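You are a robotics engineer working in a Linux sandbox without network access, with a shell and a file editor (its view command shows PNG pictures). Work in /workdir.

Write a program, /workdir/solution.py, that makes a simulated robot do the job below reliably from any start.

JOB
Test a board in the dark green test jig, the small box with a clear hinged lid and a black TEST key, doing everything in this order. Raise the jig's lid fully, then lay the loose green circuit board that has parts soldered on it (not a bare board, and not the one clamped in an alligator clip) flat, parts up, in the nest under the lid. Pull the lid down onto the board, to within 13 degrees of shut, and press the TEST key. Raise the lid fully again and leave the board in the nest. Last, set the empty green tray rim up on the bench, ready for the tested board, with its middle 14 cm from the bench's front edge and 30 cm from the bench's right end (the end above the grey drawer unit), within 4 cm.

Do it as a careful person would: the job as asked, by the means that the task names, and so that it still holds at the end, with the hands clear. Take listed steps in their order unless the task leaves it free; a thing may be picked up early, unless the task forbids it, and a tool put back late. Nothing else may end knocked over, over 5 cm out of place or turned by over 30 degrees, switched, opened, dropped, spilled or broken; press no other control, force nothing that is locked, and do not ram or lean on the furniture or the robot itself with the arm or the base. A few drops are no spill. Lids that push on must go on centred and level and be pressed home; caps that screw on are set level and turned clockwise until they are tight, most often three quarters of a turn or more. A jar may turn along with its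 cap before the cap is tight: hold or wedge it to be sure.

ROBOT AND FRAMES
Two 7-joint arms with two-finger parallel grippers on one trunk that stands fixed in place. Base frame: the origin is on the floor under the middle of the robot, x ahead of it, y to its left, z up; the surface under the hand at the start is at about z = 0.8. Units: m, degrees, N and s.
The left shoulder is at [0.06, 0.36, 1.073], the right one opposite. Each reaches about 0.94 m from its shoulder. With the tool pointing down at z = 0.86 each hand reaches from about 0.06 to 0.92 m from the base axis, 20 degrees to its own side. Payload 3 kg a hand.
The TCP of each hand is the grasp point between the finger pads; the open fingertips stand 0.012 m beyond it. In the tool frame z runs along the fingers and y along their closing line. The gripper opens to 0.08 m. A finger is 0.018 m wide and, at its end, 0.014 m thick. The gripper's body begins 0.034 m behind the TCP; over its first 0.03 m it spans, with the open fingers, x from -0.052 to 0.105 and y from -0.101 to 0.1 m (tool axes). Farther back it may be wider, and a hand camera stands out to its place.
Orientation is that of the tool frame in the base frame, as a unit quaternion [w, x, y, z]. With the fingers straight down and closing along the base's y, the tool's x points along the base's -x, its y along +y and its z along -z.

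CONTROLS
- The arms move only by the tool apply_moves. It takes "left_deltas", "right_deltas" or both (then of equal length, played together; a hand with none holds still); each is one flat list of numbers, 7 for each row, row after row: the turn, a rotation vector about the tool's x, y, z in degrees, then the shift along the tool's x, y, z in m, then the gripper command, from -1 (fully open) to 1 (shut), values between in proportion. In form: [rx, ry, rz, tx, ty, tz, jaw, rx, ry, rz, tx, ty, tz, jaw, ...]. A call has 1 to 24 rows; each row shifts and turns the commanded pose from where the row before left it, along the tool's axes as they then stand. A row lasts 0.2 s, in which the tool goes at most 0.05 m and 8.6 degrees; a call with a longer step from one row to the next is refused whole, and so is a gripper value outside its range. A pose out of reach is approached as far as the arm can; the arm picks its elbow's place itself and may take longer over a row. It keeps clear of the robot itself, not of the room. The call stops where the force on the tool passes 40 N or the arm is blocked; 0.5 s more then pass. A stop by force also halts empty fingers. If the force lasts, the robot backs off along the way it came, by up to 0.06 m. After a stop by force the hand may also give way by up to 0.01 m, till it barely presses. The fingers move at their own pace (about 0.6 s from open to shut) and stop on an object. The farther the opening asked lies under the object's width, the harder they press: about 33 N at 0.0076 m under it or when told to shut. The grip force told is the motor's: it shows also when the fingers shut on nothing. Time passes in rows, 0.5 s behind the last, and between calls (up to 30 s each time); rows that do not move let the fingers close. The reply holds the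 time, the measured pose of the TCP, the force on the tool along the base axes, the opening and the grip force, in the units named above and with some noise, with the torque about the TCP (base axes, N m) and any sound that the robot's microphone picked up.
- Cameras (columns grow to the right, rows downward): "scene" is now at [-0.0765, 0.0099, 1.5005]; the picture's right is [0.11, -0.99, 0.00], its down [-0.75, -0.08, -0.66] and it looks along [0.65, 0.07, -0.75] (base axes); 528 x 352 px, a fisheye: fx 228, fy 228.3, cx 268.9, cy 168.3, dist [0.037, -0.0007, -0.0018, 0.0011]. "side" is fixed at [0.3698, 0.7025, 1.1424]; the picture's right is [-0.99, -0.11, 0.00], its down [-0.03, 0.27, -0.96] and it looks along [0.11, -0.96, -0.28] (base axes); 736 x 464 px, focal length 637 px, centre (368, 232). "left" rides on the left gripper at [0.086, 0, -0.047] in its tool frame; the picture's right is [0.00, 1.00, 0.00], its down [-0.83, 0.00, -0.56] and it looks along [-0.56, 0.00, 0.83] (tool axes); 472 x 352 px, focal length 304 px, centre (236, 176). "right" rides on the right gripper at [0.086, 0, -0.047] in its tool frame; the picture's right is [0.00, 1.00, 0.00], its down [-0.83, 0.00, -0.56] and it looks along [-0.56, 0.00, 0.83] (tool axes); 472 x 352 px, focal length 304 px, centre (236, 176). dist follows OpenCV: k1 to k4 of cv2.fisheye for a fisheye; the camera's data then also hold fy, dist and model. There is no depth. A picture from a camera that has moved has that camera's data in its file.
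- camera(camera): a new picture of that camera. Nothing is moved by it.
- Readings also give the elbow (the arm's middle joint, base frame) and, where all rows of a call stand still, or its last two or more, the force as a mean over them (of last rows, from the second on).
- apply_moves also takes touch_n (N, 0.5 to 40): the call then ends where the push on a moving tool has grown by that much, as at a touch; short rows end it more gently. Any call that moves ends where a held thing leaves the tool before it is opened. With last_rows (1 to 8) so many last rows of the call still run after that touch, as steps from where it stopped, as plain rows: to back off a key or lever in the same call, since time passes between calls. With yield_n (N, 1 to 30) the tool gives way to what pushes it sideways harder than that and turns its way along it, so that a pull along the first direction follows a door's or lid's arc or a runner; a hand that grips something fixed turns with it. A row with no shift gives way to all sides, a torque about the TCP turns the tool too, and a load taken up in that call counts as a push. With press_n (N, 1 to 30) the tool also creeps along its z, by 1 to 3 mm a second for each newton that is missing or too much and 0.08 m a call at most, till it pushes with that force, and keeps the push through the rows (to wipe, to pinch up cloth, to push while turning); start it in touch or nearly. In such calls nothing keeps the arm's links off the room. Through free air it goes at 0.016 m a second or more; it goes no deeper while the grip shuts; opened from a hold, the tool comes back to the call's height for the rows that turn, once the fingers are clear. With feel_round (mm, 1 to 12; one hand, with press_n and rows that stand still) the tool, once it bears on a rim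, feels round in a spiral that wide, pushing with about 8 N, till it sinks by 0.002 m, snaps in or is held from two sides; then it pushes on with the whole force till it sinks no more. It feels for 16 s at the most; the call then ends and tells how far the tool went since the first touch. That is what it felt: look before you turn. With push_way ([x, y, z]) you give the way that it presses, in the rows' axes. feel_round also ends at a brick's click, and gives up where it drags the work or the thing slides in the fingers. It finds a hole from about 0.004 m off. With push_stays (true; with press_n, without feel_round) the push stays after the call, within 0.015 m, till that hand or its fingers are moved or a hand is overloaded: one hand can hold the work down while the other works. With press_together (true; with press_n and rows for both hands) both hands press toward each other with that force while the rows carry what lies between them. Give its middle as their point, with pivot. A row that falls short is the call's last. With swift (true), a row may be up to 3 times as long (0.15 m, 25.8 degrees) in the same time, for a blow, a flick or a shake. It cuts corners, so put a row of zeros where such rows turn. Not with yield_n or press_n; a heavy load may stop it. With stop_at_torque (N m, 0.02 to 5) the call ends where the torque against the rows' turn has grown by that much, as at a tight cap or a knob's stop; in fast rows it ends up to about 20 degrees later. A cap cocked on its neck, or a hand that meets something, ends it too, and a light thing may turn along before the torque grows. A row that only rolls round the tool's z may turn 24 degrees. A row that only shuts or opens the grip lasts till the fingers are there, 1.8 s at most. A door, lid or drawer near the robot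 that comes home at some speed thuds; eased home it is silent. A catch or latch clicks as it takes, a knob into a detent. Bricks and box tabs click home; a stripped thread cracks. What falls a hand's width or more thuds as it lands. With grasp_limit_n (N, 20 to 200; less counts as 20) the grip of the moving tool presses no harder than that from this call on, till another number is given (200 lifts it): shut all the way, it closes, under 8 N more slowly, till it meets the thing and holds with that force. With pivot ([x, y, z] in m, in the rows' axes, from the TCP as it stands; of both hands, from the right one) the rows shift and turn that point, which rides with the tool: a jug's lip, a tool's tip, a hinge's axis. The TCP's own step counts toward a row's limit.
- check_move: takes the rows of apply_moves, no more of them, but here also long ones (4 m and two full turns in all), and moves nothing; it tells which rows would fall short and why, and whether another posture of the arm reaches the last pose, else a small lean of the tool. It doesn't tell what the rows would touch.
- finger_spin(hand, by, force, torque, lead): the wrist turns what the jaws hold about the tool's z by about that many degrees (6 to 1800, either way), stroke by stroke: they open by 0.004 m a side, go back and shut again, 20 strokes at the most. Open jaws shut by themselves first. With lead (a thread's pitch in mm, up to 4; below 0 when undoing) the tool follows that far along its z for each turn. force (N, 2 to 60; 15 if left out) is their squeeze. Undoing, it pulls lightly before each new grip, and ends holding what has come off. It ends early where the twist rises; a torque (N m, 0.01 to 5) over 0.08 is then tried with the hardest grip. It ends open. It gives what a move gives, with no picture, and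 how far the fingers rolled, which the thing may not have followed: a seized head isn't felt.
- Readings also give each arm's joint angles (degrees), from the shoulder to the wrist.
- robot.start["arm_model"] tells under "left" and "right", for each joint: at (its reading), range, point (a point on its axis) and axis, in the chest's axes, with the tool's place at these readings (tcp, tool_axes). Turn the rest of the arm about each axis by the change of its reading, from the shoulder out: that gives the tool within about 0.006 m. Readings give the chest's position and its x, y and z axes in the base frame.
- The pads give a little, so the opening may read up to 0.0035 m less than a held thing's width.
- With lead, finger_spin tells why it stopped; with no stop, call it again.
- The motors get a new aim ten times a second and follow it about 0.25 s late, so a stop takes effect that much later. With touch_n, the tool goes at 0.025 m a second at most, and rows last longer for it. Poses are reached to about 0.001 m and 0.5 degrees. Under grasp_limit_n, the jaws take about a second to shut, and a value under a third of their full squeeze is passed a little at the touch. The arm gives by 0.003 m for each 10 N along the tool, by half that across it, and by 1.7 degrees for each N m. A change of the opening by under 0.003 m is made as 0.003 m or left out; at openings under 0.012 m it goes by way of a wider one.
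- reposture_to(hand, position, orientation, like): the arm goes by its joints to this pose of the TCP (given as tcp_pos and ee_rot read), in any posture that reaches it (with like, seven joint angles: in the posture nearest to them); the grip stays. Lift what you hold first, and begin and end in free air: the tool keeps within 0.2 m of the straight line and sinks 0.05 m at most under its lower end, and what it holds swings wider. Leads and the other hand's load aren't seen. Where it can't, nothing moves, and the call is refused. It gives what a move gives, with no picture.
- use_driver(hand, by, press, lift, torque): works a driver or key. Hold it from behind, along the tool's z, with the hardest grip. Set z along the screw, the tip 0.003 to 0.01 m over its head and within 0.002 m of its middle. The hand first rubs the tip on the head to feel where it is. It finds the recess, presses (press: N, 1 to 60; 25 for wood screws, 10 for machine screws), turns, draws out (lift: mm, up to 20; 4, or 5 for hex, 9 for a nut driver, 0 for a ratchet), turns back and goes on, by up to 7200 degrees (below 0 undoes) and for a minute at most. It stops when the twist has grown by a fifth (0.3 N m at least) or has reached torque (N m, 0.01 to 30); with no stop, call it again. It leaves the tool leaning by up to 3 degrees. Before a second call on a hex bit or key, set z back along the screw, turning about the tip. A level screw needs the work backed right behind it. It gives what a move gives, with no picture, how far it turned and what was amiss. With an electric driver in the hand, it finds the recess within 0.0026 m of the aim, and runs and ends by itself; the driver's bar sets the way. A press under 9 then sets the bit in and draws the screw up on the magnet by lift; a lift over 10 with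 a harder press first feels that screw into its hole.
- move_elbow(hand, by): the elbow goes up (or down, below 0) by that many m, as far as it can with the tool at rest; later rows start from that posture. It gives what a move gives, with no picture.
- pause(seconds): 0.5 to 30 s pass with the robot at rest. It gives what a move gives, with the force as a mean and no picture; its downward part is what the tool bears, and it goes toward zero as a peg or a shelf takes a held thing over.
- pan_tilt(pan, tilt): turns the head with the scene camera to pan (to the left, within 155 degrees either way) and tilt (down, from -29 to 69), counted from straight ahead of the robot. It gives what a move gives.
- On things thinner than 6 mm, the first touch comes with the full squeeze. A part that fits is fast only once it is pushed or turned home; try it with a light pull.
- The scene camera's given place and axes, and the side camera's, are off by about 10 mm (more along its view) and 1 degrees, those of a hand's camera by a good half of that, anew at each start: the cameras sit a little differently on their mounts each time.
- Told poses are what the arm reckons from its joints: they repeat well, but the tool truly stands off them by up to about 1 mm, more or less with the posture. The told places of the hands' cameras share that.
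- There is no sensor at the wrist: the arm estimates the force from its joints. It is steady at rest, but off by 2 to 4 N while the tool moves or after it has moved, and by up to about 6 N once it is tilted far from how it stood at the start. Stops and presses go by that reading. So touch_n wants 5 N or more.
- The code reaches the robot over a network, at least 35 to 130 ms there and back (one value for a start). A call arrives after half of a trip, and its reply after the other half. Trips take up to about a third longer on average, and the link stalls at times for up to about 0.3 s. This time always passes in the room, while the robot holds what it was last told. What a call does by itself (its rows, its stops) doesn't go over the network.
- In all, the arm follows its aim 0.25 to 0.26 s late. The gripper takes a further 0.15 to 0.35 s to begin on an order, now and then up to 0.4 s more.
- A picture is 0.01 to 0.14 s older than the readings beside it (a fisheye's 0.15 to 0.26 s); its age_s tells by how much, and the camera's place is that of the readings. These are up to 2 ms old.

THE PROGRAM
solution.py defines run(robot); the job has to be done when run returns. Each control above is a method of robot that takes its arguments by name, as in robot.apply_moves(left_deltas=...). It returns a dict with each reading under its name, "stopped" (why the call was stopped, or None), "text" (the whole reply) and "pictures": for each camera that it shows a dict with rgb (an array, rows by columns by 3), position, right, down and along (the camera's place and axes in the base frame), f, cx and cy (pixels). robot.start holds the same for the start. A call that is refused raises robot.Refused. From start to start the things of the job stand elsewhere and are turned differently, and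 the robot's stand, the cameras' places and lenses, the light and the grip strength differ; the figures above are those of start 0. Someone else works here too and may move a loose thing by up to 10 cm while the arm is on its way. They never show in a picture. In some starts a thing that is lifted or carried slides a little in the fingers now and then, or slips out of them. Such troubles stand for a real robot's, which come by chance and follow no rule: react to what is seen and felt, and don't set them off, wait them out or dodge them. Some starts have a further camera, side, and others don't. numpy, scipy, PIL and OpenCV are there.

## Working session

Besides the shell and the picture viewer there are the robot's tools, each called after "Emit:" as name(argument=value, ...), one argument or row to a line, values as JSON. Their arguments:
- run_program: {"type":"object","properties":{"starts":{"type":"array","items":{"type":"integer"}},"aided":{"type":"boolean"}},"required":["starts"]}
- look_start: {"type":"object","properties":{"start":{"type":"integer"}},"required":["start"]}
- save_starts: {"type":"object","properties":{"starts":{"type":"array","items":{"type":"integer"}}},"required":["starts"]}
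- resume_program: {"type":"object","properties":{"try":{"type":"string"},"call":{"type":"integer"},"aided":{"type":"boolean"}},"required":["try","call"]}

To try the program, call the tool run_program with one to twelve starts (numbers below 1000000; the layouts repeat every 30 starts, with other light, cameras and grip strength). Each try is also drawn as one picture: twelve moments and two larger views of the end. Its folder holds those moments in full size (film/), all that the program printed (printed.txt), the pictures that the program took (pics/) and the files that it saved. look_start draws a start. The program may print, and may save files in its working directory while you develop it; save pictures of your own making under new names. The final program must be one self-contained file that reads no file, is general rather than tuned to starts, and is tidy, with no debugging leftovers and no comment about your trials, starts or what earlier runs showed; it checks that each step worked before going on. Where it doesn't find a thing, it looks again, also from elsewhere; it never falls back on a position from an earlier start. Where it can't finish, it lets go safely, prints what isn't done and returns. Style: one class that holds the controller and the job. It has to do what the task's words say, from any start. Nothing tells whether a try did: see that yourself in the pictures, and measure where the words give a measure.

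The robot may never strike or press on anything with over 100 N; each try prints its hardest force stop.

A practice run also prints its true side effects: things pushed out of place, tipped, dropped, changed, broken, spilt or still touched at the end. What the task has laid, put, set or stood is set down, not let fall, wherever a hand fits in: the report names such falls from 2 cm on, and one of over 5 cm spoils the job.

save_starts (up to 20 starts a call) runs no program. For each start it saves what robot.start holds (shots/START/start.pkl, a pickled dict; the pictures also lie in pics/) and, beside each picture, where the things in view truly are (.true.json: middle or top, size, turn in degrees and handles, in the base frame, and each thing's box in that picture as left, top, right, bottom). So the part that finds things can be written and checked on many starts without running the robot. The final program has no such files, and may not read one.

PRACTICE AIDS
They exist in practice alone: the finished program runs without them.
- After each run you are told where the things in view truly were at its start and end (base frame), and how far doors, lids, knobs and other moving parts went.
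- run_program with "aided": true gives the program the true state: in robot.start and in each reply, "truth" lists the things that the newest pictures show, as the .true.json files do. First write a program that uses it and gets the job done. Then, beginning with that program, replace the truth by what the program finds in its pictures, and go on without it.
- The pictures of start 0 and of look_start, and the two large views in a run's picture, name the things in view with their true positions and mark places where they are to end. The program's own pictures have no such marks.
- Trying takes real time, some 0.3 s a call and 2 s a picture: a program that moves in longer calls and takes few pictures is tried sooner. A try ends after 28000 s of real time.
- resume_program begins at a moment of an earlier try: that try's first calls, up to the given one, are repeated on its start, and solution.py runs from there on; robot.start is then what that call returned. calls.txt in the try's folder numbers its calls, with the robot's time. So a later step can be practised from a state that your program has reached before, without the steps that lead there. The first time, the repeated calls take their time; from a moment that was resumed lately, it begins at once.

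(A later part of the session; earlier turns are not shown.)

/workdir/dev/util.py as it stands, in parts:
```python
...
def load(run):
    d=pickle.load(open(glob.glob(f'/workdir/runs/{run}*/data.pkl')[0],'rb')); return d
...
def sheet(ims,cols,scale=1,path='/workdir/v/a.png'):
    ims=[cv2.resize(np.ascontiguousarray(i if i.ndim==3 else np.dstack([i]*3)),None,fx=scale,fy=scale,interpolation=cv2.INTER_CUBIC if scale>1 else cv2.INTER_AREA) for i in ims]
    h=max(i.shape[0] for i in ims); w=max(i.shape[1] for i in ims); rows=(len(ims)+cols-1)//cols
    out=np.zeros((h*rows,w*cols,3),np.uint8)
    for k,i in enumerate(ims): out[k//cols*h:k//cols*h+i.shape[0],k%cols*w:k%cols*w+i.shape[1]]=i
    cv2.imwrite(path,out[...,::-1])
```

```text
truly, at the start (base frame, m): test jig lid middle [0.595, -0.11, 0.851], turned to -0.0 degrees (shut 0.0, open 100.0); finished circuit board middle [0.59, 0.2, 0.805], turned -90.0 degrees; test jig nest top [0.596, -0.11, 0.841], turned -90.0 degrees; test key middle [0.53, -0.145, 0.822], slid to -0.0 (shut 0.0, open 0.002); green pass tray middle [0.399, -0.066, 0.807], turned -74.0 degrees; workbench middle [0.7, 0.4, 0.4], turned -90.0 degrees; reflow hot plate middle [0.61, 0.08, 0.836], turned -90.0 degrees; board test jig plug middle [0.585, -0.388, 0.838], turned -180.0 degrees; alligator clip lever middle [0.626, 0.288, 0.863], turned to -0.1 degrees (shut 0.0, open 22.0); hot plate switch middle [0.542, 0.042, 0.83], turned to -12.0 degrees (shut -12.0, open 12.0); alligator clip middle [0.634, 0.288, 0.86], turned to 0.0 degrees (shut 0.0, open 90.0); board test jig cord middle [0.585, -0.264, 0.818]; antistatic brush middle [0.518, 0.085, 0.808], turned -90.0 degrees; reflow hot plate plug middle [0.695, -0.388, 0.838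], turned 180.0 degrees; helping hands bar middle [0.656, 0.348, 0.867], turned to 0.0 degrees (shut 0.0, open 35.0); tweezers middle [0.567, 0.335, 0.804], turned -90.0 degrees
truly, at the end (base frame, m): test jig lid middle [0.64, -0.11, 0.887], turned to 99.6 degrees (shut 0.0, open 100.0); finished circuit board middle [0.598, -0.109, 0.843], turned -91.0 degrees; test jig nest top [0.597, -0.109, 0.841], turned -91.0 degrees; green pass tray middle [0.389, -0.15, 0.807], turned -74.0 degrees; workbench middle [0.7, 0.4, 0.4], turned -90.0 degrees; soldering iron middle [0.577, 0.459, 0.939], turned 4.0 degrees; prototype circuit board middle [0.583, 0.404, 0.851], turned -88.0 degrees; iron rest middle [0.607, 0.502, 0.899], turned -90.0 degrees; board test jig plug middle [0.585, -0.388, 0.838], turned -180.0 degrees; alligator clip lever middle [0.607, 0.401, 0.858], turned to -0.2 degrees (shut -3.0, open 22.0); bare circuit board middle [0.531, 0.397, 0.803], turned 90.0 degrees; alligator clip middle [0.621, 0.401, 0.855], turned to -0.0 degrees (shut 0.0, open 90.0); syringe plunger middle [0.601, 0.378, 0.817], slid to 0.0 (shut 0.0, open 0.027); tweezers arm middle [0.569, 0.334, 0.807], turned to -0.0 degrees (shut 0.0, open 2.0); helping hands bar middle [0.656, 0.348, 0.867], turned to 0.0 degrees (shut 0.0, open 35.0); tweezers middle [0.567, 0.335, 0.804], turned -90.0 degrees
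truly, parts that move: test jig lid turns from 0 (shut) to 100 (open) degrees: -0 at the start, -0 to 100 on the way, 99.6 at the end; test key slides from 0 (shut) to 2 (open) mm: -0 at the start, -0 to 1.5 on the way, -0 at the end; alligator clip lever turns from 0 (shut) to 22 (open) degrees: -0.1 at the start, -0.1 to -0.1 on the way, -0.1 at the end; hot plate switch turns from -12 (shut) to 12 (open) degrees: -12 at the start, -12 to -12 on the way, -12 at the end; alligator clip turns from 0 (shut) to 90 (open) degrees: 0 at the start, 0 to 0 on the way, -0 at the end; helping hands bar turns from 0 (shut) to 35 (open) degrees: 0 at the start, 0 to 0 on the way, 0 at the end; alligator clip lever turns from -3 (shut) to 22 (open) degrees: -0.2 at the start, -0.2 to -0.2 on the way, -0.2 at the end; cleaner start key slides from 0 (shut) to 2 (open) mm: -0 at the start, -0 to -0 on the way, -0 at the end
The board is tested and lies in the open jig; the tray stands ready.

start 256: the program ran to its end; ended at 237 s after 133 calls; force stops 0; side effects: none; picture: runs/038_start256/film.png
truly, at the start (base frame, m): test jig lid middle [0.595, -0.11, 0.851], turned to -0.0 degrees (shut 0.0, open 100.0); finished circuit board middle [0.59, 0.2, 0.805], turned -90.0 degrees; test jig nest top [0.596, -0.11, 0.841], turned -90.0 degrees; test key middle [0.53, -0.145, 0.822], slid to -0.0 (shut 0.0, open 0.002); green pass tray middle [0.381, 0.013, 0.807], turned 76.0 degrees; workbench middle [0.7, 0.4, 0.4], turned -90.0 degrees; board test jig cord middle [0.585, -0.265, 0.818]; board test jig plug middle [0.585, -0.388, 0.838], turned 180.0 degrees; board test jig middle [0.585, -0.11, 0.827], turned -90.0 degrees; alligator clip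 lever middle [0.626, 0.288, 0.863], turned to -0.1 degrees (shut 0.0, open 22.0); alligator clip middle [0.634, 0.288, 0.86], turned to 0.0 degrees (shut 0.0, open 90.0); reflow hot plate middle [0.61, 0.08, 0.836], turned -90.0 degrees; reflow hot plate plug middle [0.695, -0.388, 0.838], turned 180.0 degrees; helping hands bar middle [0.656, 0.348, 0.867], turned to 0.0 degrees (shut 0.0, open 35.0); hot plate switch middle [0.542, 0.042, 0.83], turned to -12.0 degrees (shut -12.0, open 12.0); reflow hot plate cord middle [0.7, -0.147, 0.81]
truly, at the end (base frame, m): test jig lid middle [0.64, -0.11, 0.887], turned to 99.5 degrees (shut 0.0, open 100.0); finished circuit board middle [0.598, -0.11, 0.843], turned -89.0 degrees; test jig nest top [0.598, -0.11, 0.841], turned -89.0 degrees; green pass tray middle [0.389, -0.149, 0.807], turned 76.0 degrees; workbench middle [0.7, 0.4, 0.4], turned -90.0 degrees; soldering iron middle [0.577, 0.458, 0.939], turned 4.0 degrees; prototype circuit board middle [0.583, 0.404, 0.851], turned -88.0 degrees; iron rest middle [0.607, 0.502, 0.899], turned -90.0 degrees; board test jig plug middle [0.585, -0.388, 0.838], turned 180.0 degrees; bare circuit board middle [0.532, 0.397, 0.803], turned 90.0 degrees; helping hands bar middle [0.656, 0.348, 0.867], turned to 0.0 degrees (shut 0.0, open 35.0); solder paste syringe middle [0.6, 0.322, 0.815], turned -90.0 degrees; alligator clip lever middle [0.626, 0.288, 0.863], turned to -0.1 degrees (shut 0.0, open 22.0); alligator clip middle [0.634, 0.288, 0.86], turned to 0.0 degrees (shut 0.0, open 90.0); reflow hot plate plug middle [0.695, -0.388, 0.838], turned 180.0 degrees; board test jig cord middle [0.587, -0.265, 0.818]
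truly, parts that move: test jig lid turns from 0 (shut) to 100 (open) degrees: -0 at the start, -0 to 100 on the way, 99.5 at the end; test key slides from 0 (shut) to 2 (open) mm: -0 at the start, -0 to 1.5 on the way, -0 at the end; alligator clip lever turns from 0 (shut) to 22 (open) degrees: -0.1 at the start, -0.1 to -0.1 on the way, -0.1 at the end; alligator clip turns from 0 (shut) to 90 (open) degrees: 0 at the start, 0 to 0 on the way, 0 at the end; helping hands bar turns from 0 (shut) to 35 (open) degrees: 0 at the start, 0 to 0 on the way, 0 at the end; hot plate switch turns from -12 (shut) to 12 (open) degrees: -12 at the start, -12 to -12 on the way, -12 at the end; alligator clip lever turns from -3 (shut) to 22 (open) degrees: -0.2 at the start, -0.2 to -0.2 on the way, -0.2 at the end; cleaner start key slides from 0 (shut) to 2 (open) mm: -0 at the start, -0 to -0 on the way, -0 at the end
The board is tested and lies in the open jig; the tray stands ready.

start 257: the program ran to its end; ended at 245 s after 152 calls; force stops 0; side effects: none; picture: runs/038_start257/film.png
truly, at the start (base frame, m): test jig lid middle [0.645, -0.11, 0.851], turned to -0.0 degrees (shut 0.0, open 100.0); finished circuit board middle [0.64, 0.2, 0.805], turned -90.0 degrees; test jig nest top [0.646, -0.11, 0.841], turned -90.0 degrees; test key middle [0.58, -0.145, 0.822], slid to -0.0 (shut 0.0, open 0.002); green pass tray middle [0.439, -0.031, 0.807], turned 63.0 degrees; workbench middle [0.75, 0.4, 0.4], turned -90.0 degrees; board test jig plug middle [0.635, -0.388, 0.838], turned 180.0 degrees; alligator clip lever middle [0.676, 0.288, 0.863], turned to -0.1 degrees (shut 0.0, open 22.0); board test jig cord middle [0.635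, -0.265, 0.818]; alligator clip middle [0.684, 0.288, 0.86], turned to 0.0 degrees (shut 0.0, open 90.0); reflow hot plate plug middle [0.745, -0.388, 0.838], turned 180.0 degrees; soldering iron middle [0.627, 0.458, 0.939], turned 4.0 degrees; helping hands bar middle [0.706, 0.348, 0.867], turned to 0.0 degrees (shut 0.0, open 35.0); reflow hot plate middle [0.66, 0.08, 0.836], turned -90.0 degrees; hot plate switch middle [0.592, 0.042, 0.83], turned to -12.0 degrees (shut -12.0, open 12.0); alligator clip lever middle [0.657, 0.401, 0.858], turned to -0.2 degrees (shut -3.0, open 22.0)
truly, at the end (base frame, m): test jig lid middle [0.692, -0.108, 0.887], turned to 99.5 degrees (shut 0.0, open 100.0); finished circuit board middle [0.65, -0.109, 0.843], turned -87.0 degrees; test jig nest top [0.65, -0.109, 0.841], turned -88.0 degrees; test key middle [0.585, -0.146, 0.822], slid to -0.0 (shut 0.0, open 0.002); green pass tray middle [0.439, -0.148, 0.807], turned 62.0 degrees; workbench middle [0.75, 0.4, 0.4], turned -90.0 degrees; soldering iron middle [0.627, 0.458, 0.939], turned 4.0 degrees; prototype circuit board middle [0.633, 0.404, 0.851], turned -88.0 degrees; iron rest middle [0.657, 0.502, 0.899], turned -90.0 degrees; board test jig plug middle [0.635, -0.388, 0.838], turned 180.0 degrees; bare circuit board middle [0.582, 0.397, 0.803], turned 90.0 degrees; alligator clip lever middle [0.657, 0.401, 0.858], turned to -0.2 degrees (shut -3.0, open 22.0); alligator clip middle [0.671, 0.401, 0.855], turned to -0.0 degrees (shut 0.0, open 90.0); syringe plunger middle [0.651, 0.378, 0.817], slid to 0.0 (shut 0.0, open 0.027); tweezers arm middle [0.619, 0.334, 0.807], turned to -0.0 degrees (shut 0.0, open 2.0); tweezers middle [0.617, 0.335,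 0.804], turned -90.0 degrees
truly, parts that move: test jig lid turns from 0 (shut) to 100 (open) degrees: -0 at the start, -0 to 100 on the way, 99.5 at the end; test key slides from 0 (shut) to 2 (open) mm: -0 at the start, -0 to 1.3 on the way, -0 at the end; alligator clip lever turns from 0 (shut) to 22 (open) degrees: -0.1 at the start, -0.1 to -0.1 on the way, -0.1 at the end; alligator clip turns from 0 (shut) to 90 (open) degrees: 0 at the start, 0 to 0 on the way, -0 at the end; helping hands bar turns from 0 (shut) to 35 (open) degrees: 0 at the start, 0 to 0 on the way, 0 at the end; hot plate switch turns from -12 (shut) to 12 (open) degrees: -12 at the start, -12 to -12 on the way, -12 at the end; alligator clip lever turns from -3 (shut) to 22 (open) degrees: -0.2 at the start, -0.2 to -0.2 on the way, -0.2 at the end; alligator clip lever turns from -3 (shut) to 22 (open) degrees: -0.2 at the start, -0.2 to -0.2 on the way, -0.2 at the end
The board is tested and lies in the open jig; the tray stands ready.

start 258: the program ran to its end; ended at 282 s after 165 calls; force stops 0; side effects: none; picture: runs/038_start258/film.png
truly, at the start (base frame, m): test jig lid middle [0.695, -0.11, 0.851], turned to -0.0 degrees (shut 0.0, open 100.0); finished circuit board middle [0.69, 0.2, 0.805], turned -90.0 degrees; test jig nest top [0.696, -0.11, 0.841], turned -90.0 degrees; test key middle [0.63, -0.145, 0.822], slid to -0.0 (shut 0.0, open 0.002); green pass tray middle [0.519, -0.013, 0.807], turned 3.0 degrees; workbench middle [0.8, 0.4, 0.4], turned -90.0 degrees; board test jig plug middle [0.685, -0.388, 0.838], turned 180.0 degrees; hot plate switch middle [0.642, 0.042, 0.83], turned to -12.0 degrees (shut -12.0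, open 12.0); reflow hot plate middle [0.71, 0.08, 0.836], turned -90.0 degrees; alligator clip lever middle [0.726, 0.288, 0.863], turned to -0.1 degrees (shut 0.0, open 22.0); antistatic brush middle [0.618, 0.085, 0.808], turned -90.0 degrees; alligator clip middle [0.734, 0.288, 0.86], turned to 0.0 degrees (shut 0.0, open 90.0); board test jig cord middle [0.685, -0.265, 0.818]; reflow hot plate plug middle [0.795, -0.388, 0.838], turned 180.0 degrees; helping hands bar middle [0.756, 0.348, 0.867], turned to 0.0 degrees (shut 0.0, open 35.0); soldering iron middle [0.677, 0.458, 0.939], turned 4.0 degrees
truly, at the end (base frame, m): test jig lid middle [0.742, -0.105, 0.887], turned to 98.6 degrees (shut 0.0, open 100.0); finished circuit board middle [0.7, -0.105, 0.843], turned -87.0 degrees; test jig nest top [0.7, -0.106, 0.841], turned -88.0 degrees; test key middle [0.636, -0.144, 0.822], slid to -0.0 (shut 0.0, open 0.002); green pass tray middle [0.487, -0.147, 0.807], turned 3.0 degrees; workbench middle [0.8, 0.4, 0.4], turned -90.0 degrees; soldering iron middle [0.677, 0.458, 0.939], turned 4.0 degrees; iron rest middle [0.707, 0.502, 0.899], turned -90.0 degrees; board test jig plug middle [0.685, -0.388, 0.838], turned 180.0 degrees; solder paste syringe middle [0.7, 0.322, 0.815], turned -90.0 degrees; helping hands bar middle [0.756, 0.348, 0.867], turned to 0.0 degrees (shut 0.0, open 35.0); alligator clip lever middle [0.726, 0.288, 0.863], turned to -0.1 degrees (shut 0.0, open 22.0)
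truly, parts that move: test jig lid turns from 0 (shut) to 100 (open) degrees: -0 at the start, -0 to 100 on the way, 98.6 at the end; test key slides from 0 (shut) to 2 (open) mm: -0 at the start, -0 to 1.5 on the way, -0 at the end; hot plate switch turns from -12 (shut) to 12 (open) degrees: -12 at the start, -12 to -12 on the way, -12 at the end; alligator clip lever turns from 0 (shut) to 22 (open) degrees: -0.1 at the start, -0.1 to -0.1 on the way, -0.1 at the end; alligator clip turns from 0 (shut) to 90 (open) degrees: 0 at the start, 0 to 0 on the way, 0 at the end; helping hands bar turns from 0 (shut) to 35 (open) degrees: 0 at the start, 0 to 0 on the way, 0 at the end; alligator clip lever turns from -3 (shut) to 22 (open) degrees: -0.2 at the start, -0.2 to -0.2 on the way, -0.2 at the end; cleaner start key slides from 0 (shut) to 2 (open) mm: -0 at the start, -0 to -0 on the way, -0 at the end
The board is tested and lies in the open jig; the tray stands ready.

start 259: the program ran to its end; ended at 234 s after 137 calls; force stops 0; side effects: none; picture: runs/038_start259/film.png
truly, at the start (base frame, m): test jig lid middle [0.645, -0.11, 0.851], turned to -0.0 degrees (shut 0.0, open 100.0); finished circuit board middle [0.64, 0.2, 0.805], turned -90.0 degrees; test jig nest top [0.646, -0.11, 0.841], turned -90.0 degrees; test key middle [0.58, -0.145, 0.822], slid to -0.0 (shut 0.0, open 0.002); green pass tray middle [0.432, -0.028, 0.807], turned -103.0 degrees; workbench middle [0.75, 0.4, 0.4], turned -90.0 degrees; board test jig plug middle [0.635, -0.388, 0.838], turned -180.0 degrees; board test jig cord middle [0.635, -0.264, 0.818]; reflow hot plate middle [0.66, 0.08, 0.836], turned -90.0 degrees; alligator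 clip lever middle [0.676, 0.288, 0.863], turned to -0.1 degrees (shut 0.0, open 22.0); cleaner lid middle [0.894, 0.05, 0.899], turned to -0.0 degrees (shut 0.0, open 105.0); alligator clip middle [0.684, 0.288, 0.86], turned to 0.0 degrees (shut 0.0, open 90.0); hot plate switch middle [0.592, 0.042, 0.83], turned to -12.0 degrees (shut -12.0, open 12.0); reflow hot plate plug middle [0.745, -0.388, 0.838], turned 180.0 degrees; cleaner tank middle [0.89, 0.05, 0.87], turned -90.0 degrees; helping hands bar middle [0.706, 0.348, 0.867], turned to 0.0 degrees (shut 0.0, open 35.0)
truly, at the end (base frame, m): test jig lid middle [0.689, -0.11, 0.887], turned to 99.7 degrees (shut 0.0, open 100.0); finished circuit board middle [0.646, -0.11, 0.843], turned -90.0 degrees; test jig nest top [0.646, -0.11, 0.841], turned -90.0 degrees; test key middle [0.58, -0.145, 0.822], slid to -0.0 (shut 0.0, open 0.002); green pass tray middle [0.438, -0.151, 0.807], turned -103.0 degrees; workbench middle [0.75, 0.4, 0.4], turned -90.0 degrees; soldering iron middle [0.627, 0.459, 0.939], turned 4.0 degrees; prototype circuit board middle [0.633, 0.404, 0.851], turned -88.0 degrees; iron rest middle [0.657, 0.502, 0.899], turned -90.0 degrees; board test jig plug middle [0.635, -0.388, 0.838], turned 180.0 degrees; syringe plunger middle [0.651, 0.378, 0.817], slid to 0.0 (shut 0.0, open 0.027); tweezers arm middle [0.619, 0.334, 0.807], turned to -0.0 degrees (shut 0.0, open 2.0); tweezers middle [0.617, 0.335, 0.804], turned -90.0 degrees; helping hands bar middle [0.706, 0.348, 0.867], turned to 0.0 degrees (shut 0.0, open 35.0); solder paste syringe middle [0.65, 0.322, 0.815], turned -90.0 degrees; alligator clip lever middle [0.676, 0.288, 0.863], turned to -0.1 degrees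 (shut 0.0, open 22.0)
truly, parts that move: test jig lid turns from 0 (shut) to 100 (open) degrees: -0 at the start, -0 to 100 on the way, 99.7 at the end; test key slides from 0 (shut) to 2 (open) mm: -0 at the start, -0 to 1.5 on the way, -0 at the end; alligator clip lever turns from 0 (shut) to 22 (open) degrees: -0.1 at the start, -0.1 to -0.1 on the way, -0.1 at the end; cleaner lid turns from 0 (shut) to 105 (open) degrees: -0 at the start, -0 to -0 on the way, -0 at the end; alligator clip turns from 0 (shut) to 90 (open) degrees: 0 at the start, 0 to 0 on the way, 0 at the end; hot plate switch turns from -12 (shut) to 12 (open) degrees: -12 at the start, -12 to -12 on the way, -12 at the end; helping hands bar turns from 0 (shut) to 35 (open) degrees: 0 at the start, 0 to 0 on the way, 0 at the end; syringe plunger slides from 0 (shut) to 27 (open) mm: 0 at the start, 0 to 0 on the way, 0 at the end
The board is tested and lies in the open jig; the tray stands ready.

start 260: the program ran to its end; ended at 255 s after 145 calls; force stops 0; side effects: none; picture: runs/038_start260/film.png
truly, at the start (base frame, m): test jig lid middle [0.645, -0.11, 0.851], turned to -0.0 degrees (shut 0.0, open 100.0); finished circuit board middle [0.64, 0.2, 0.805], turned -90.0 degrees; test jig nest top [0.646, -0.11, 0.841], turned -90.0 degrees; test key middle [0.58, -0.145, 0.822], slid to -0.0 (shut 0.0, open 0.002); green pass tray middle [0.469, -0.023, 0.807], turned 6.0 degrees; workbench middle [0.75, 0.4, 0.4], turned -90.0 degrees; board test jig plug middle [0.635, -0.388, 0.838], turned 180.0 degrees; board test jig cord middle [0.635, -0.265, 0.818]; reflow hot plate middle [0.66, 0.08, 0.836], turned -90.0 degrees; reflow hot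 plate plug middle [0.745, -0.388, 0.838], turned 180.0 degrees; alligator clip lever middle [0.676, 0.288, 0.863], turned to -0.1 degrees (shut 0.0, open 22.0); alligator clip middle [0.684, 0.288, 0.86], turned to 0.0 degrees (shut 0.0, open 90.0); hot plate switch middle [0.592, 0.042, 0.83], turned to -12.0 degrees (shut -12.0, open 12.0); antistatic brush middle [0.568, 0.085, 0.808], turned -90.0 degrees; helping hands bar middle [0.706, 0.348, 0.867], turned to 0.0 degrees (shut 0.0, open 35.0); board test jig middle [0.635, -0.11, 0.827], turned -90.0 degrees
truly, at the end (base frame, m): test jig lid middle [0.689, -0.109, 0.887], turned to 100.0 degrees (shut 0.0, open 100.0); finished circuit board middle [0.647, -0.109, 0.843], turned -90.0 degrees; test jig nest top [0.646, -0.11, 0.841], turned -90.0 degrees; test key middle [0.581, -0.145, 0.822], slid to -0.0 (shut 0.0, open 0.002); green pass tray middle [0.438, -0.149, 0.807], turned 6.0 degrees; workbench middle [0.75, 0.4, 0.4], turned -90.0 degrees; soldering iron middle [0.627, 0.458, 0.939], turned 4.0 degrees; prototype circuit board middle [0.633, 0.404, 0.851], turned -88.0 degrees; iron rest middle [0.657, 0.502, 0.899], turned -90.0 degrees; board test jig plug middle [0.635, -0.388, 0.838], turned 180.0 degrees; bare circuit board middle [0.582, 0.397, 0.803], turned 90.0 degrees; alligator clip lever middle [0.657, 0.401, 0.858], turned to -0.2 degrees (shut -3.0, open 22.0); alligator clip middle [0.671, 0.401, 0.855], turned to -0.0 degrees (shut 0.0, open 90.0); syringe plunger middle [0.651, 0.378, 0.817], slid to 0.0 (shut 0.0, open 0.027); tweezers arm middle [0.619, 0.334, 0.807], turned to -0.0 degrees (shut 0.0, open 2.0); tweezers middle [0.617, 0.335, 0.804], turned -90.0 degrees
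truly, parts that move: test jig lid turns from 0 (shut) to 100 (open) degrees: -0 at the start, -0 to 100 on the way, 100 at the end; test key slides from 0 (shut) to 2 (open) mm: -0 at the start, -0 to 1.5 on the way, -0 at the end; alligator clip lever turns from 0 (shut) to 22 (open) degrees: -0.1 at the start, -0.1 to -0.1 on the way, -0.1 at the end; alligator clip turns from 0 (shut) to 90 (open) degrees: 0 at the start, 0 to 0 on the way, -0 at the end; hot plate switch turns from -12 (shut) to 12 (open) degrees: -12 at the start, -12 to -12 on the way, -12 at the end; helping hands bar turns from 0 (shut) to 35 (open) degrees: 0 at the start, 0 to 0 on the way, 0 at the end; alligator clip lever turns from -3 (shut) to 22 (open) degrees: -0.2 at the start, -0.2 to -0.2 on the way, -0.2 at the end; cleaner start key slides from 0 (shut) to 2 (open) mm: -0 at the start, -0 to -0 on the way, -0 at the end
The board is tested and lies in the open jig; the tray stands ready.

start 261: the program ran to its end; ended at 255 s after 143 calls; force stops 0; side effects: none; picture: runs/038_start261/film.png
truly, at the start (base frame, m): test jig lid middle [0.695, -0.11, 0.851], turned to -0.0 degrees (shut 0.0, open 100.0); finished circuit board middle [0.69, 0.2, 0.805], turned -90.0 degrees; test jig nest top [0.696, -0.11, 0.841], turned -90.0 degrees; test key middle [0.63, -0.145, 0.822], slid to -0.0 (shut 0.0, open 0.002); green pass tray middle [0.506, -0.022, 0.807], turned -136.0 degrees; workbench middle [0.8, 0.4, 0.4], turned -90.0 degrees; hot plate switch middle [0.642, 0.042, 0.83], turned to -12.0 degrees (shut -12.0, open 12.0); antistatic brush middle [0.618, 0.085, 0.808], turned -90.0 degrees; board test jig cord middle [0.685, -0.265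, 0.818]; reflow hot plate middle [0.71, 0.08, 0.836], turned -90.0 degrees; board test jig plug middle [0.685, -0.388, 0.838], turned 180.0 degrees; board test jig middle [0.685, -0.11, 0.827], turned -90.0 degrees; alligator clip lever middle [0.726, 0.288, 0.863], turned to -0.1 degrees (shut 0.0, open 22.0); alligator clip middle [0.734, 0.288, 0.86], turned to 0.0 degrees (shut 0.0, open 90.0); tweezers middle [0.667, 0.335, 0.804], turned -90.0 degrees; tweezers arm middle [0.669, 0.334, 0.807], turned to -0.0 degrees (shut 0.0, open 2.0)
truly, at the end (base frame, m): test jig lid middle [0.739, -0.11, 0.887], turned to 100.0 degrees (shut 0.0, open 100.0); finished circuit board middle [0.696, -0.11, 0.843], turned -90.0 degrees; test jig nest top [0.696, -0.11, 0.841], turned -90.0 degrees; test key middle [0.63, -0.145, 0.822], slid to -0.0 (shut 0.0, open 0.002); green pass tray middle [0.486, -0.152, 0.807], turned -136.0 degrees; workbench middle [0.8, 0.4, 0.4], turned -90.0 degrees; soldering iron middle [0.677, 0.458, 0.939], turned 4.0 degrees; prototype circuit board middle [0.683, 0.403, 0.851], turned -88.0 degrees; bare circuit board middle [0.632, 0.397, 0.803], turned 90.0 degrees; iron rest middle [0.707, 0.502, 0.899], turned -90.0 degrees; board test jig plug middle [0.685, -0.388, 0.838], turned 180.0 degrees; alligator clip lever middle [0.707, 0.401, 0.858], turned to -0.2 degrees (shut -3.0, open 22.0); alligator clip middle [0.721, 0.401, 0.855], turned to -0.0 degrees (shut 0.0, open 90.0); tweezers arm middle [0.669, 0.334, 0.807], turned to -0.0 degrees (shut 0.0, open 2.0); syringe plunger middle [0.701, 0.378, 0.817], slid to 0.0 (shut 0.0, open 0.027); tweezers middle [0.667, 0.335, 0.804], turned -90.0 degrees
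truly, parts that move: test jig lid turns from 0 (shut) to 100 (open) degrees: -0 at the start, -0 to 100 on the way, 100 at the end; test key slides from 0 (shut) to 2 (open) mm: -0 at the start, -0 to 1.5 on the way, -0 at the end; hot plate switch turns from -12 (shut) to 12 (open) degrees: -12 at the start, -12 to -12 on the way, -12 at the end; alligator clip lever turns from 0 (shut) to 22 (open) degrees: -0.1 at the start, -0.1 to -0.1 on the way, -0.1 at the end; alligator clip turns from 0 (shut) to 90 (open) degrees: 0 at the start, 0 to 0 on the way, -0 at the end; tweezers arm turns from 0 (shut) to 2 (open) degrees: -0 at the start, -0 to -0 on the way, -0 at the end; alligator clip lever turns from -3 (shut) to 22 (open) degrees: -0.2 at the start, -0.2 to -0.2 on the way, -0.2 at the end; cleaner start key slides from 0 (shut) to 2 (open) mm: -0 at the start, -0 to -0 on the way, -0 at the end
The board is tested and lies in the open jig; the tray stands ready.

start 262: the program ran to its end; ended at 299 s after 173 calls; force stops 0; side effects: none; picture: runs/038_start262/film.png
truly, at the start (base frame, m): test jig lid middle [0.645, -0.06, 0.851], turned to -0.0 degrees (shut 0.0, open 100.0); finished circuit board middle [0.64, 0.25, 0.805], turned -90.0 degrees; test jig nest top [0.646, -0.06, 0.841], turned -90.0 degrees; test key middle [0.58, -0.095, 0.822], slid to -0.0 (shut 0.0, open 0.002); green pass tray middle [0.438, 0.068, 0.807], turned -115.0 degrees; workbench middle [0.75, 0.45, 0.4], turned -90.0 degrees; reflow hot plate middle [0.66, 0.13, 0.836], turned -90.0 degrees; hot plate switch middle [0.592, 0.092, 0.83], turned to -12.0 degrees (shut -12.0, open 12.0); alligator clip lever middle [0.676, 0.338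, 0.863], turned to -0.1 degrees (shut 0.0, open 22.0); alligator clip middle [0.684, 0.338, 0.86], turned to 0.0 degrees (shut 0.0, open 90.0); board test jig plug middle [0.635, -0.338, 0.838], turned 180.0 degrees; antistatic brush middle [0.568, 0.135, 0.808], turned -90.0 degrees; board test jig cord middle [0.635, -0.215, 0.818]; helping hands bar middle [0.706, 0.398, 0.867], turned to 0.0 degrees (shut 0.0, open 35.0); reflow hot plate plug middle [0.745, -0.338, 0.838], turned 180.0 degrees; board test jig middle [0.635, -0.06, 0.827], turned -90.0 degrees
truly, at the end (base frame, m): test jig lid middle [0.689, -0.059, 0.887], turned to 99.5 degrees (shut 0.0, open 100.0); finished circuit board middle [0.647, -0.06, 0.843], turned -90.0 degrees; test jig nest top [0.646, -0.059, 0.841], turned -89.0 degrees; green pass tray middle [0.437, -0.102, 0.807], turned -114.0 degrees; workbench middle [0.75, 0.45, 0.4], turned -90.0 degrees; soldering iron middle [0.627, 0.508, 0.939], turned 4.0 degrees; iron rest middle [0.657, 0.552, 0.899], turned -90.0 degrees; board test jig plug middle [0.635, -0.338, 0.838], turned 180.0 degrees; alligator clip lever middle [0.676, 0.338, 0.863], turned to -0.1 degrees (shut 0.0, open 22.0); helping hands bar middle [0.706, 0.398, 0.867], turned to 0.0 degrees (shut 0.0, open 35.0); alligator clip middle [0.684, 0.338, 0.86], turned to 0.0 degrees (shut 0.0, open 90.0); helping hands stand middle [0.715, 0.392, 0.833], turned -90.0 degrees; silicone work mat middle [0.71, 0.45, 0.806], turned -90.0 degrees; reflow hot plate plug middle [0.745, -0.338, 0.838], turned 180.0 degrees
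truly, parts that move: test jig lid turns from 0 (shut) to 100 (open) degrees: -0 at the start, -0 to 100 on the way, 99.5 at the end; test key slides from 0 (shut) to 2 (open) mm: -0 at the start, -0 to 1.3 on the way, -0 at the end; hot plate switch turns from -12 (shut) to 12 (open) degrees: -12 at the start, -12 to -12 on the way, -12 at the end; alligator clip lever turns from 0 (shut) to 22 (open) degrees: -0.1 at the start, -0.1 to -0.1 on the way, -0.1 at the end; alligator clip turns from 0 (shut) to 90 (open) degrees: 0 at the start, 0 to 0 on the way, 0 at the end; helping hands bar turns from 0 (shut) to 35 (open) degrees: 0 at the start, 0 to 0 on the way, 0 at the end; tweezers arm turns from 0 (shut) to 2 (open) degrees: -0 at the start, -0 to -0 on the way, -0 at the end; syringe plunger slides from 0 (shut) to 27 (open) mm: 0 at the start, 0 to 0 on the way, 0 at the end
The board is tested and lies in the open jig; the tray stands ready.

start 263: the program ran to its end; ended at 274 s after 162 calls; force stops 0; side effects: none; picture: runs/038_start263/film.png
truly, at the start (base frame, m): test jig lid middle [0.645, -0.16, 0.851], turned to -0.0 degrees (shut 0.0, open 100.0); finished circuit board middle [0.64, 0.15, 0.805], turned -90.0 degrees; test jig nest top [0.646, -0.16, 0.841], turned -90.0 degrees; test key middle [0.58, -0.195, 0.822], slid to -0.0 (shut 0.0, open 0.002); green pass tray middle [0.435, -0.111, 0.807], turned -123.0 degrees; workbench middle [0.75, 0.35, 0.4], turned -90.0 degrees; board test jig plug middle [0.635, -0.438, 0.838], turned 180.0 degrees; board test jig cord middle [0.635, -0.315, 0.818]; reflow hot plate plug middle [0.745, -0.438, 0.838], turned 180.0 degrees; hot plate switch middle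 [0.592, -0.008, 0.83], turned to -12.0 degrees (shut -12.0, open 12.0); board test jig middle [0.635, -0.16, 0.827], turned -90.0 degrees; antistatic brush middle [0.568, 0.035, 0.808], turned -90.0 degrees; reflow hot plate cord middle [0.75, -0.197, 0.81]; reflow hot plate middle [0.66, 0.03, 0.836], turned -90.0 degrees; ultrasonic cleaner plug middle [0.855, -0.438, 0.838], turned 180.0 degrees; ultrasonic cleaner cord middle [0.873, -0.244, 0.812]
truly, at the end (base frame, m): test jig lid middle [0.694, -0.151, 0.887], turned to 100.0 degrees (shut 0.0, open 100.0); finished circuit board middle [0.652, -0.153, 0.843], turned -86.0 degrees; test jig nest top [0.652, -0.154, 0.841], turned -87.0 degrees; test key middle [0.587, -0.192, 0.822], slid to -0.0 (shut 0.0, open 0.002); green pass tray middle [0.44, -0.193, 0.807], turned -122.0 degrees; workbench middle [0.75, 0.35, 0.4], turned -90.0 degrees; soldering iron middle [0.627, 0.408, 0.939], turned 4.0 degrees; board test jig plug middle [0.635, -0.438, 0.838], turned 180.0 degrees; iron rest middle [0.657, 0.452, 0.899], turned -90.0 degrees; prototype circuit board middle [0.633, 0.354, 0.851], turned -88.0 degrees; bare circuit board middle [0.582, 0.347, 0.803], turned 90.0 degrees; alligator clip middle [0.671, 0.351, 0.855], turned to -0.0 degrees (shut 0.0, open 90.0); iron cord middle [0.636, 0.686, 0.851]; board test jig cord middle [0.64, -0.311, 0.822]; syringe plunger middle [0.651, 0.328, 0.817], slid to 0.0 (shut 0.0, open 0.027); tweezers arm middle [0.619, 0.284, 0.807], turned to -0.0 degrees (shut 0.0, open 2.0)
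truly, parts that move: test jig lid turns from 0 (shut) to 100 (open) degrees: -0 at the start, -0 to 100 on the way, 100 at the end; test key slides from 0 (shut) to 2 (open) mm: -0 at the start, -0 to 1.5 on the way, -0 at the end; hot plate switch turns from -12 (shut) to 12 (open) degrees: -12 at the start, -12 to -12 on the way, -12 at the end; alligator clip lever turns from -3 (shut) to 22 (open) degrees: -0.2 at the start, -0.2 to -0.2 on the way, -0.2 at the end; alligator clip turns from 0 (shut) to 90 (open) degrees: -0 at the start, -0 to -0 on the way, -0 at the end; cleaner start key slides from 0 (shut) to 2 (open) mm: -0 at the start, -0 to -0 on the way, -0 at the end; cleaner lid turns from 0 (shut) to 105 (open) degrees: -0 at the start, -0 to -0 on the way, -0 at the end; syringe plunger slides from 0 (shut) to 27 (open) mm: 0 at the start, 0 to 0 on the way, 0 at the end
The board is tested and lies in the open jig; the tray stands ready.
```

```bash
cd /workdir && cat > pv.py <<'E'
import glob,json,cv2,numpy as np,os
from dev.util import sheet
def tag(f):
    j=json.load(open(f[:-3]+'json')); x,y,z=j['position']; return os.path.basename(f)[4]+f"({x:.2f},{y:.2f},{z:.2f})"
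ims=[]
for d in sorted(glob.glob('runs/038_start*')):
    fs=[f for f in sorted(glob.glob(d+'/pics/*.png')) if not os.path.basename(f).startswith('000')]
    key=[f for f in fs if abs(json.load(open(f[:-3]+'json'))['position'][2]-.878)<.004]
    im=cv2.imread(key[-1])[170:,150:,::-1].copy(); cv2.putText(im,d[-3:]+f' n={len(key)-1}',(3,22),0,.7,(255,0,255),2); ims.append(im)
    print(d[-3:],len(fs), ' '.join(tag(f) for f in fs[14:]) if d[-3:] in('255','258','262','263','257') else '')
sheet(ims,4,.7)
E
python pv.py
```

```text
252 31 
253 31 
254 31 
255 33 l(0.53,0.20,0.98) l(0.59,0.13,0.91) l(0.49,0.19,0.98) l(0.53,0.20,0.98) l(0.59,0.12,0.91) r(0.42,0.17,0.98) r(0.38,0.18,0.86) r(0.54,-0.11,1.04) r(0.54,-0.11,1.04) r(0.54,-0.11,1.04) r(0.41,-0.14,0.88) r(0.54,-0.11,1.04) r(0.41,-0.15,0.88) r(0.54,-0.11,1.04) r(0.54,-0.11,1.04) r(0.32,-0.38,1.13) r(0.31,-0.07,1.05) r(0.33,-0.14,0.90) r(0.30,-0.15,1.06)
256 30 
257 33 l(0.58,0.20,0.98) l(0.64,0.13,0.91) r(0.45,0.18,0.98) r(0.42,0.19,0.86) r(0.59,-0.11,1.04) r(0.59,-0.11,1.04) r(0.59,-0.11,1.04) r(0.47,-0.15,0.88) r(0.59,-0.11,1.04) r(0.47,-0.15,0.88) r(0.60,-0.11,1.04) r(0.60,-0.11,1.04) r(0.33,-0.38,1.13) r(0.36,-0.03,1.06) r(0.34,-0.03,0.90) r(0.36,-0.03,1.06) r(0.39,0.02,1.06) r(0.38,0.02,0.90) r(0.36,-0.15,1.06)
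258 34 l(0.63,0.20,0.98) l(0.69,0.13,0.91) r(0.47,0.17,0.98) r(0.43,0.19,0.86) r(0.52,-0.11,0.98) r(0.51,-0.11,0.98) r(0.47,-0.09,0.86) r(0.64,-0.11,1.04) r(0.64,-0.11,1.04) r(0.64,-0.11,1.04) r(0.64,-0.11,1.04) r(0.51,-0.14,0.88) r(0.64,-0.11,1.04) r(0.51,-0.14,0.88) r(0.64,-0.11,1.04) r(0.64,-0.11,1.04) r(0.32,-0.38,1.13) r(0.44,-0.01,1.06) r(0.44,-0.05,0.90) r(0.40,-0.15,1.06)
259 30 
260 31 
261 31 
262 38 l(0.58,0.25,0.98) l(0.64,0.18,0.91) r(0.42,0.21,0.98) r(0.39,0.23,0.86) r(0.59,-0.06,1.04) r(0.59,-0.06,1.04) r(0.59,-0.06,1.04) r(0.59,-0.06,1.04) r(0.46,-0.09,0.88) r(0.59,-0.06,1.04) r(0.46,-0.09,0.88) r(0.59,-0.06,1.04) r(0.59,-0.06,1.04) r(0.32,-0.38,1.13) r(0.36,0.07,1.06) r(0.34,0.06,0.91) r(0.35,0.07,1.06) r(0.32,-0.01,1.06) r(0.30,-0.02,0.90) r(0.35,-0.09,1.06) r(0.32,-0.07,0.90) r(0.35,-0.10,1.06) r(0.33,-0.10,0.90) r(0.35,-0.10,1.06)
263 34 l(0.58,0.15,0.98) l(0.64,0.08,0.91) r(0.47,0.12,0.98) r(0.43,0.13,0.86) r(0.47,0.12,0.97) r(0.43,0.13,0.85) r(0.59,-0.16,1.03) r(0.59,-0.16,1.03) r(0.59,-0.16,1.03) r(0.59,-0.16,1.03) r(0.59,-0.16,1.04) r(0.47,-0.19,0.87) r(0.59,-0.15,1.03) r(0.47,-0.19,0.87) r(0.59,-0.15,1.03) r(0.59,-0.15,1.03) r(0.33,-0.38,1.12) r(0.35,-0.11,1.05) r(0.34,-0.11,0.90) r(0.36,-0.19,1.05)
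```

View /workdir/v/a.png

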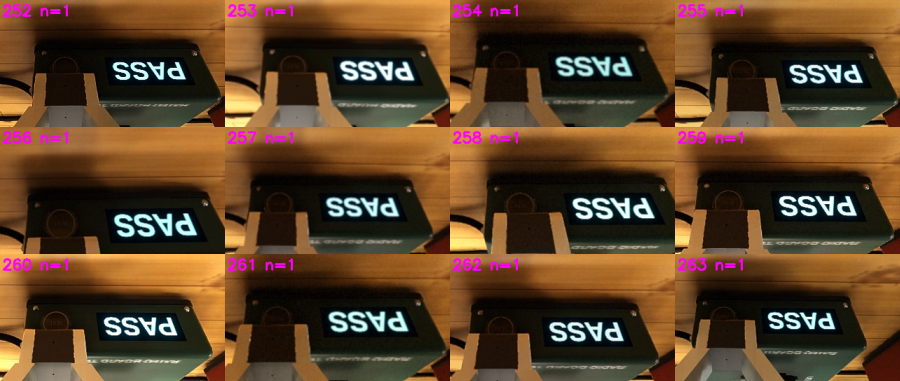

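```bash
cd /workdir && cat > pv2.py <<'E'
import glob,json,cv2,numpy as np,os
from dev.util import sheet
ims=[]
for s,idx in (('255',[14,15,16,17]),('258',[16,17,18,19]),('263',[16,17,18,19]),('257',[27,28,29,30]),('262',[28,29,30,31,32,33,35,37])):
    fs=[f for f in sorted(glob.glob(f'runs/038_start{s}/pics/*.png')) if not os.path.basename(f).startswith('000')]
    for i in idx:
        im=cv2.imread(fs[i])[...,::-1].copy(); cv2.putText(im,s+' '+os.path.basename(fs[i])[:5],(3,26),0,.9,(255,0,255),2); ims.append(im)
sheet(ims,4,.5)
E
python pv2.py; for s in 255 263 262; do echo $s; awk '{c=substr($4,1,3); if(c=="cam") printf "\n%s cam:", $1; else if(c=="app") printf " %.1f", $2-t; t=$2}' runs/038_start$s/calls.txt | awk 'NF>7' ; done
```

```text
255
11 cam: 3.2 1.6 1.4 1.0 4.9 1.2 1.1 2.0
47 cam: 1.2 2.0 0.9 1.2 1.5 1.1 1.6 1.2 1.3 1.2 4.1
69 cam: 1.2 2.0 0.8 1.9 3.2 1.2 1.5 1.0 1.7 1.2 1.2 1.3 5.1 4.9
91 cam: 1.2 2.6 1.5 5.7 3.6 0.9 0.8 0.9 0.8 0.8 0.9 0.8 1.4 1.3 1.6 1.4 1.3 1.2 2.0
113 cam: 2.7 1.6 1.5 0.8 1.9 4.7 1.2 1.0 2.3
135 cam: 2.8 1.6 1.5 1.8 4.8 1.3 1.0 2.1
152 cam: 3.0 2.6 3.2 1.0 1.2 2.4
263
12 cam: 2.8 1.5 1.4 1.4 4.8 1.0 1.1 2.0
48 cam: 1.1 0.8 1.9 0.8 1.7 3.2 1.3 1.2 1.2 1.6 1.2 1.2 1.2 5.0 4.6
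82 cam: 1.1 3.0 1.4 5.6 3.8 0.8 1.4 1.0 1.6 1.2 1.2 1.2 2.1
96 cam: 3.6 1.4 0.8 2.4 4.3 1.4 2.4
104 cam: 3.3 1.4 2.7 4.3 1.4 2.4
113 cam: 2.6 1.6 1.3 2.1 4.6 1.0 1.0 2.2
135 cam: 3.8 1.5 1.4 1.4 4.8 1.2 1.1 2.0
152 cam: 2.6 2.0 2.6 4.4 1.2 1.1 3.0
262
11 cam: 2.9 1.6 1.6 1.9 4.8 1.4 1.0 2.1
47 cam: 1.1 2.1 0.8 1.2 4.0 1.2 1.6 1.3 1.2 1.2 5.1 5.8
67 cam: 1.1 0.8 0.8 0.8 1.0 2.5 1.6 5.8 4.0 0.8 1.4 1.2 1.6 1.7 1.0 1.2 2.0
85 cam: 3.4 1.4 2.4 4.3 1.5 2.5
94 cam: 2.6 1.6 1.4 1.2 4.6 1.2 1.1 2.2
115 cam: 2.8 1.6 1.4 1.9 4.9 1.0 1.2 2.0
141 cam: 2.7 2.6 2.5 1.2 1.3 2.6
152 cam: 2.8 1.8 2.0 1.4 1.3 2.6
163 cam: 2.7 2.8 1.5 4.6 1.2 1.2 2.9
```

View /workdir/v/a.png

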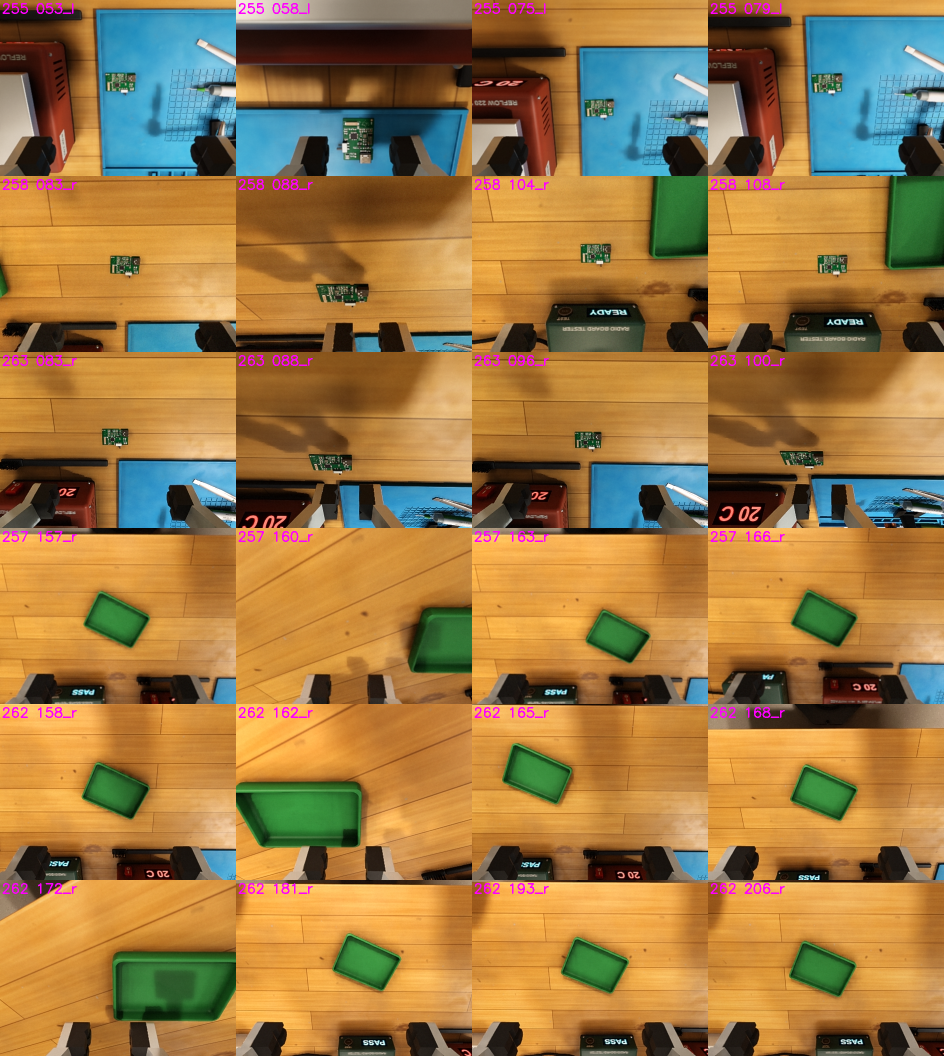

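```bash
cd /workdir && cmp solution.py runs/038_start263/solution.py && echo "solution.py is the tested file" && grep -n "#" solution.py | cut -c1-130
```

```text
solution.py is the tested file
24:# The hand, in tool axes; boxes are x, y and z ranges in mm.
37:# Things as coloured boxes, drawn in this order.
40:# The board: x toward its slide switch, y toward its USB socket, z up from its underside.
59:# The jig: origin on its top in the middle of the nest, x toward the hinge.
81:SEATED = (0.5, 1.3, 1.5, 1.7)  # mm off the nest's middle, by how often the board was bedded in
90:# What to search for: the level it is drawn on, limits to its red and blue against its green
91:# (log ratios), the area of such a patch, and the least score of a match.
97:# The mapped part of the bench.
100:# Camera places (x, y, pitch) for a first survey, and more for what that doesn't show.
112:# Geometry. A pose is x, y, z, then yaw, tilt and roll in degrees from pointing straight down.
207:# Vision. A view is a picture with its camera's place and the pose of the hand that took it.
401:# Maps of the bench, with rows along x and columns along y.
597:    # Controller
704:    # Looking
743:    # The jig
835:    # The board
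1091:    # The tray
```

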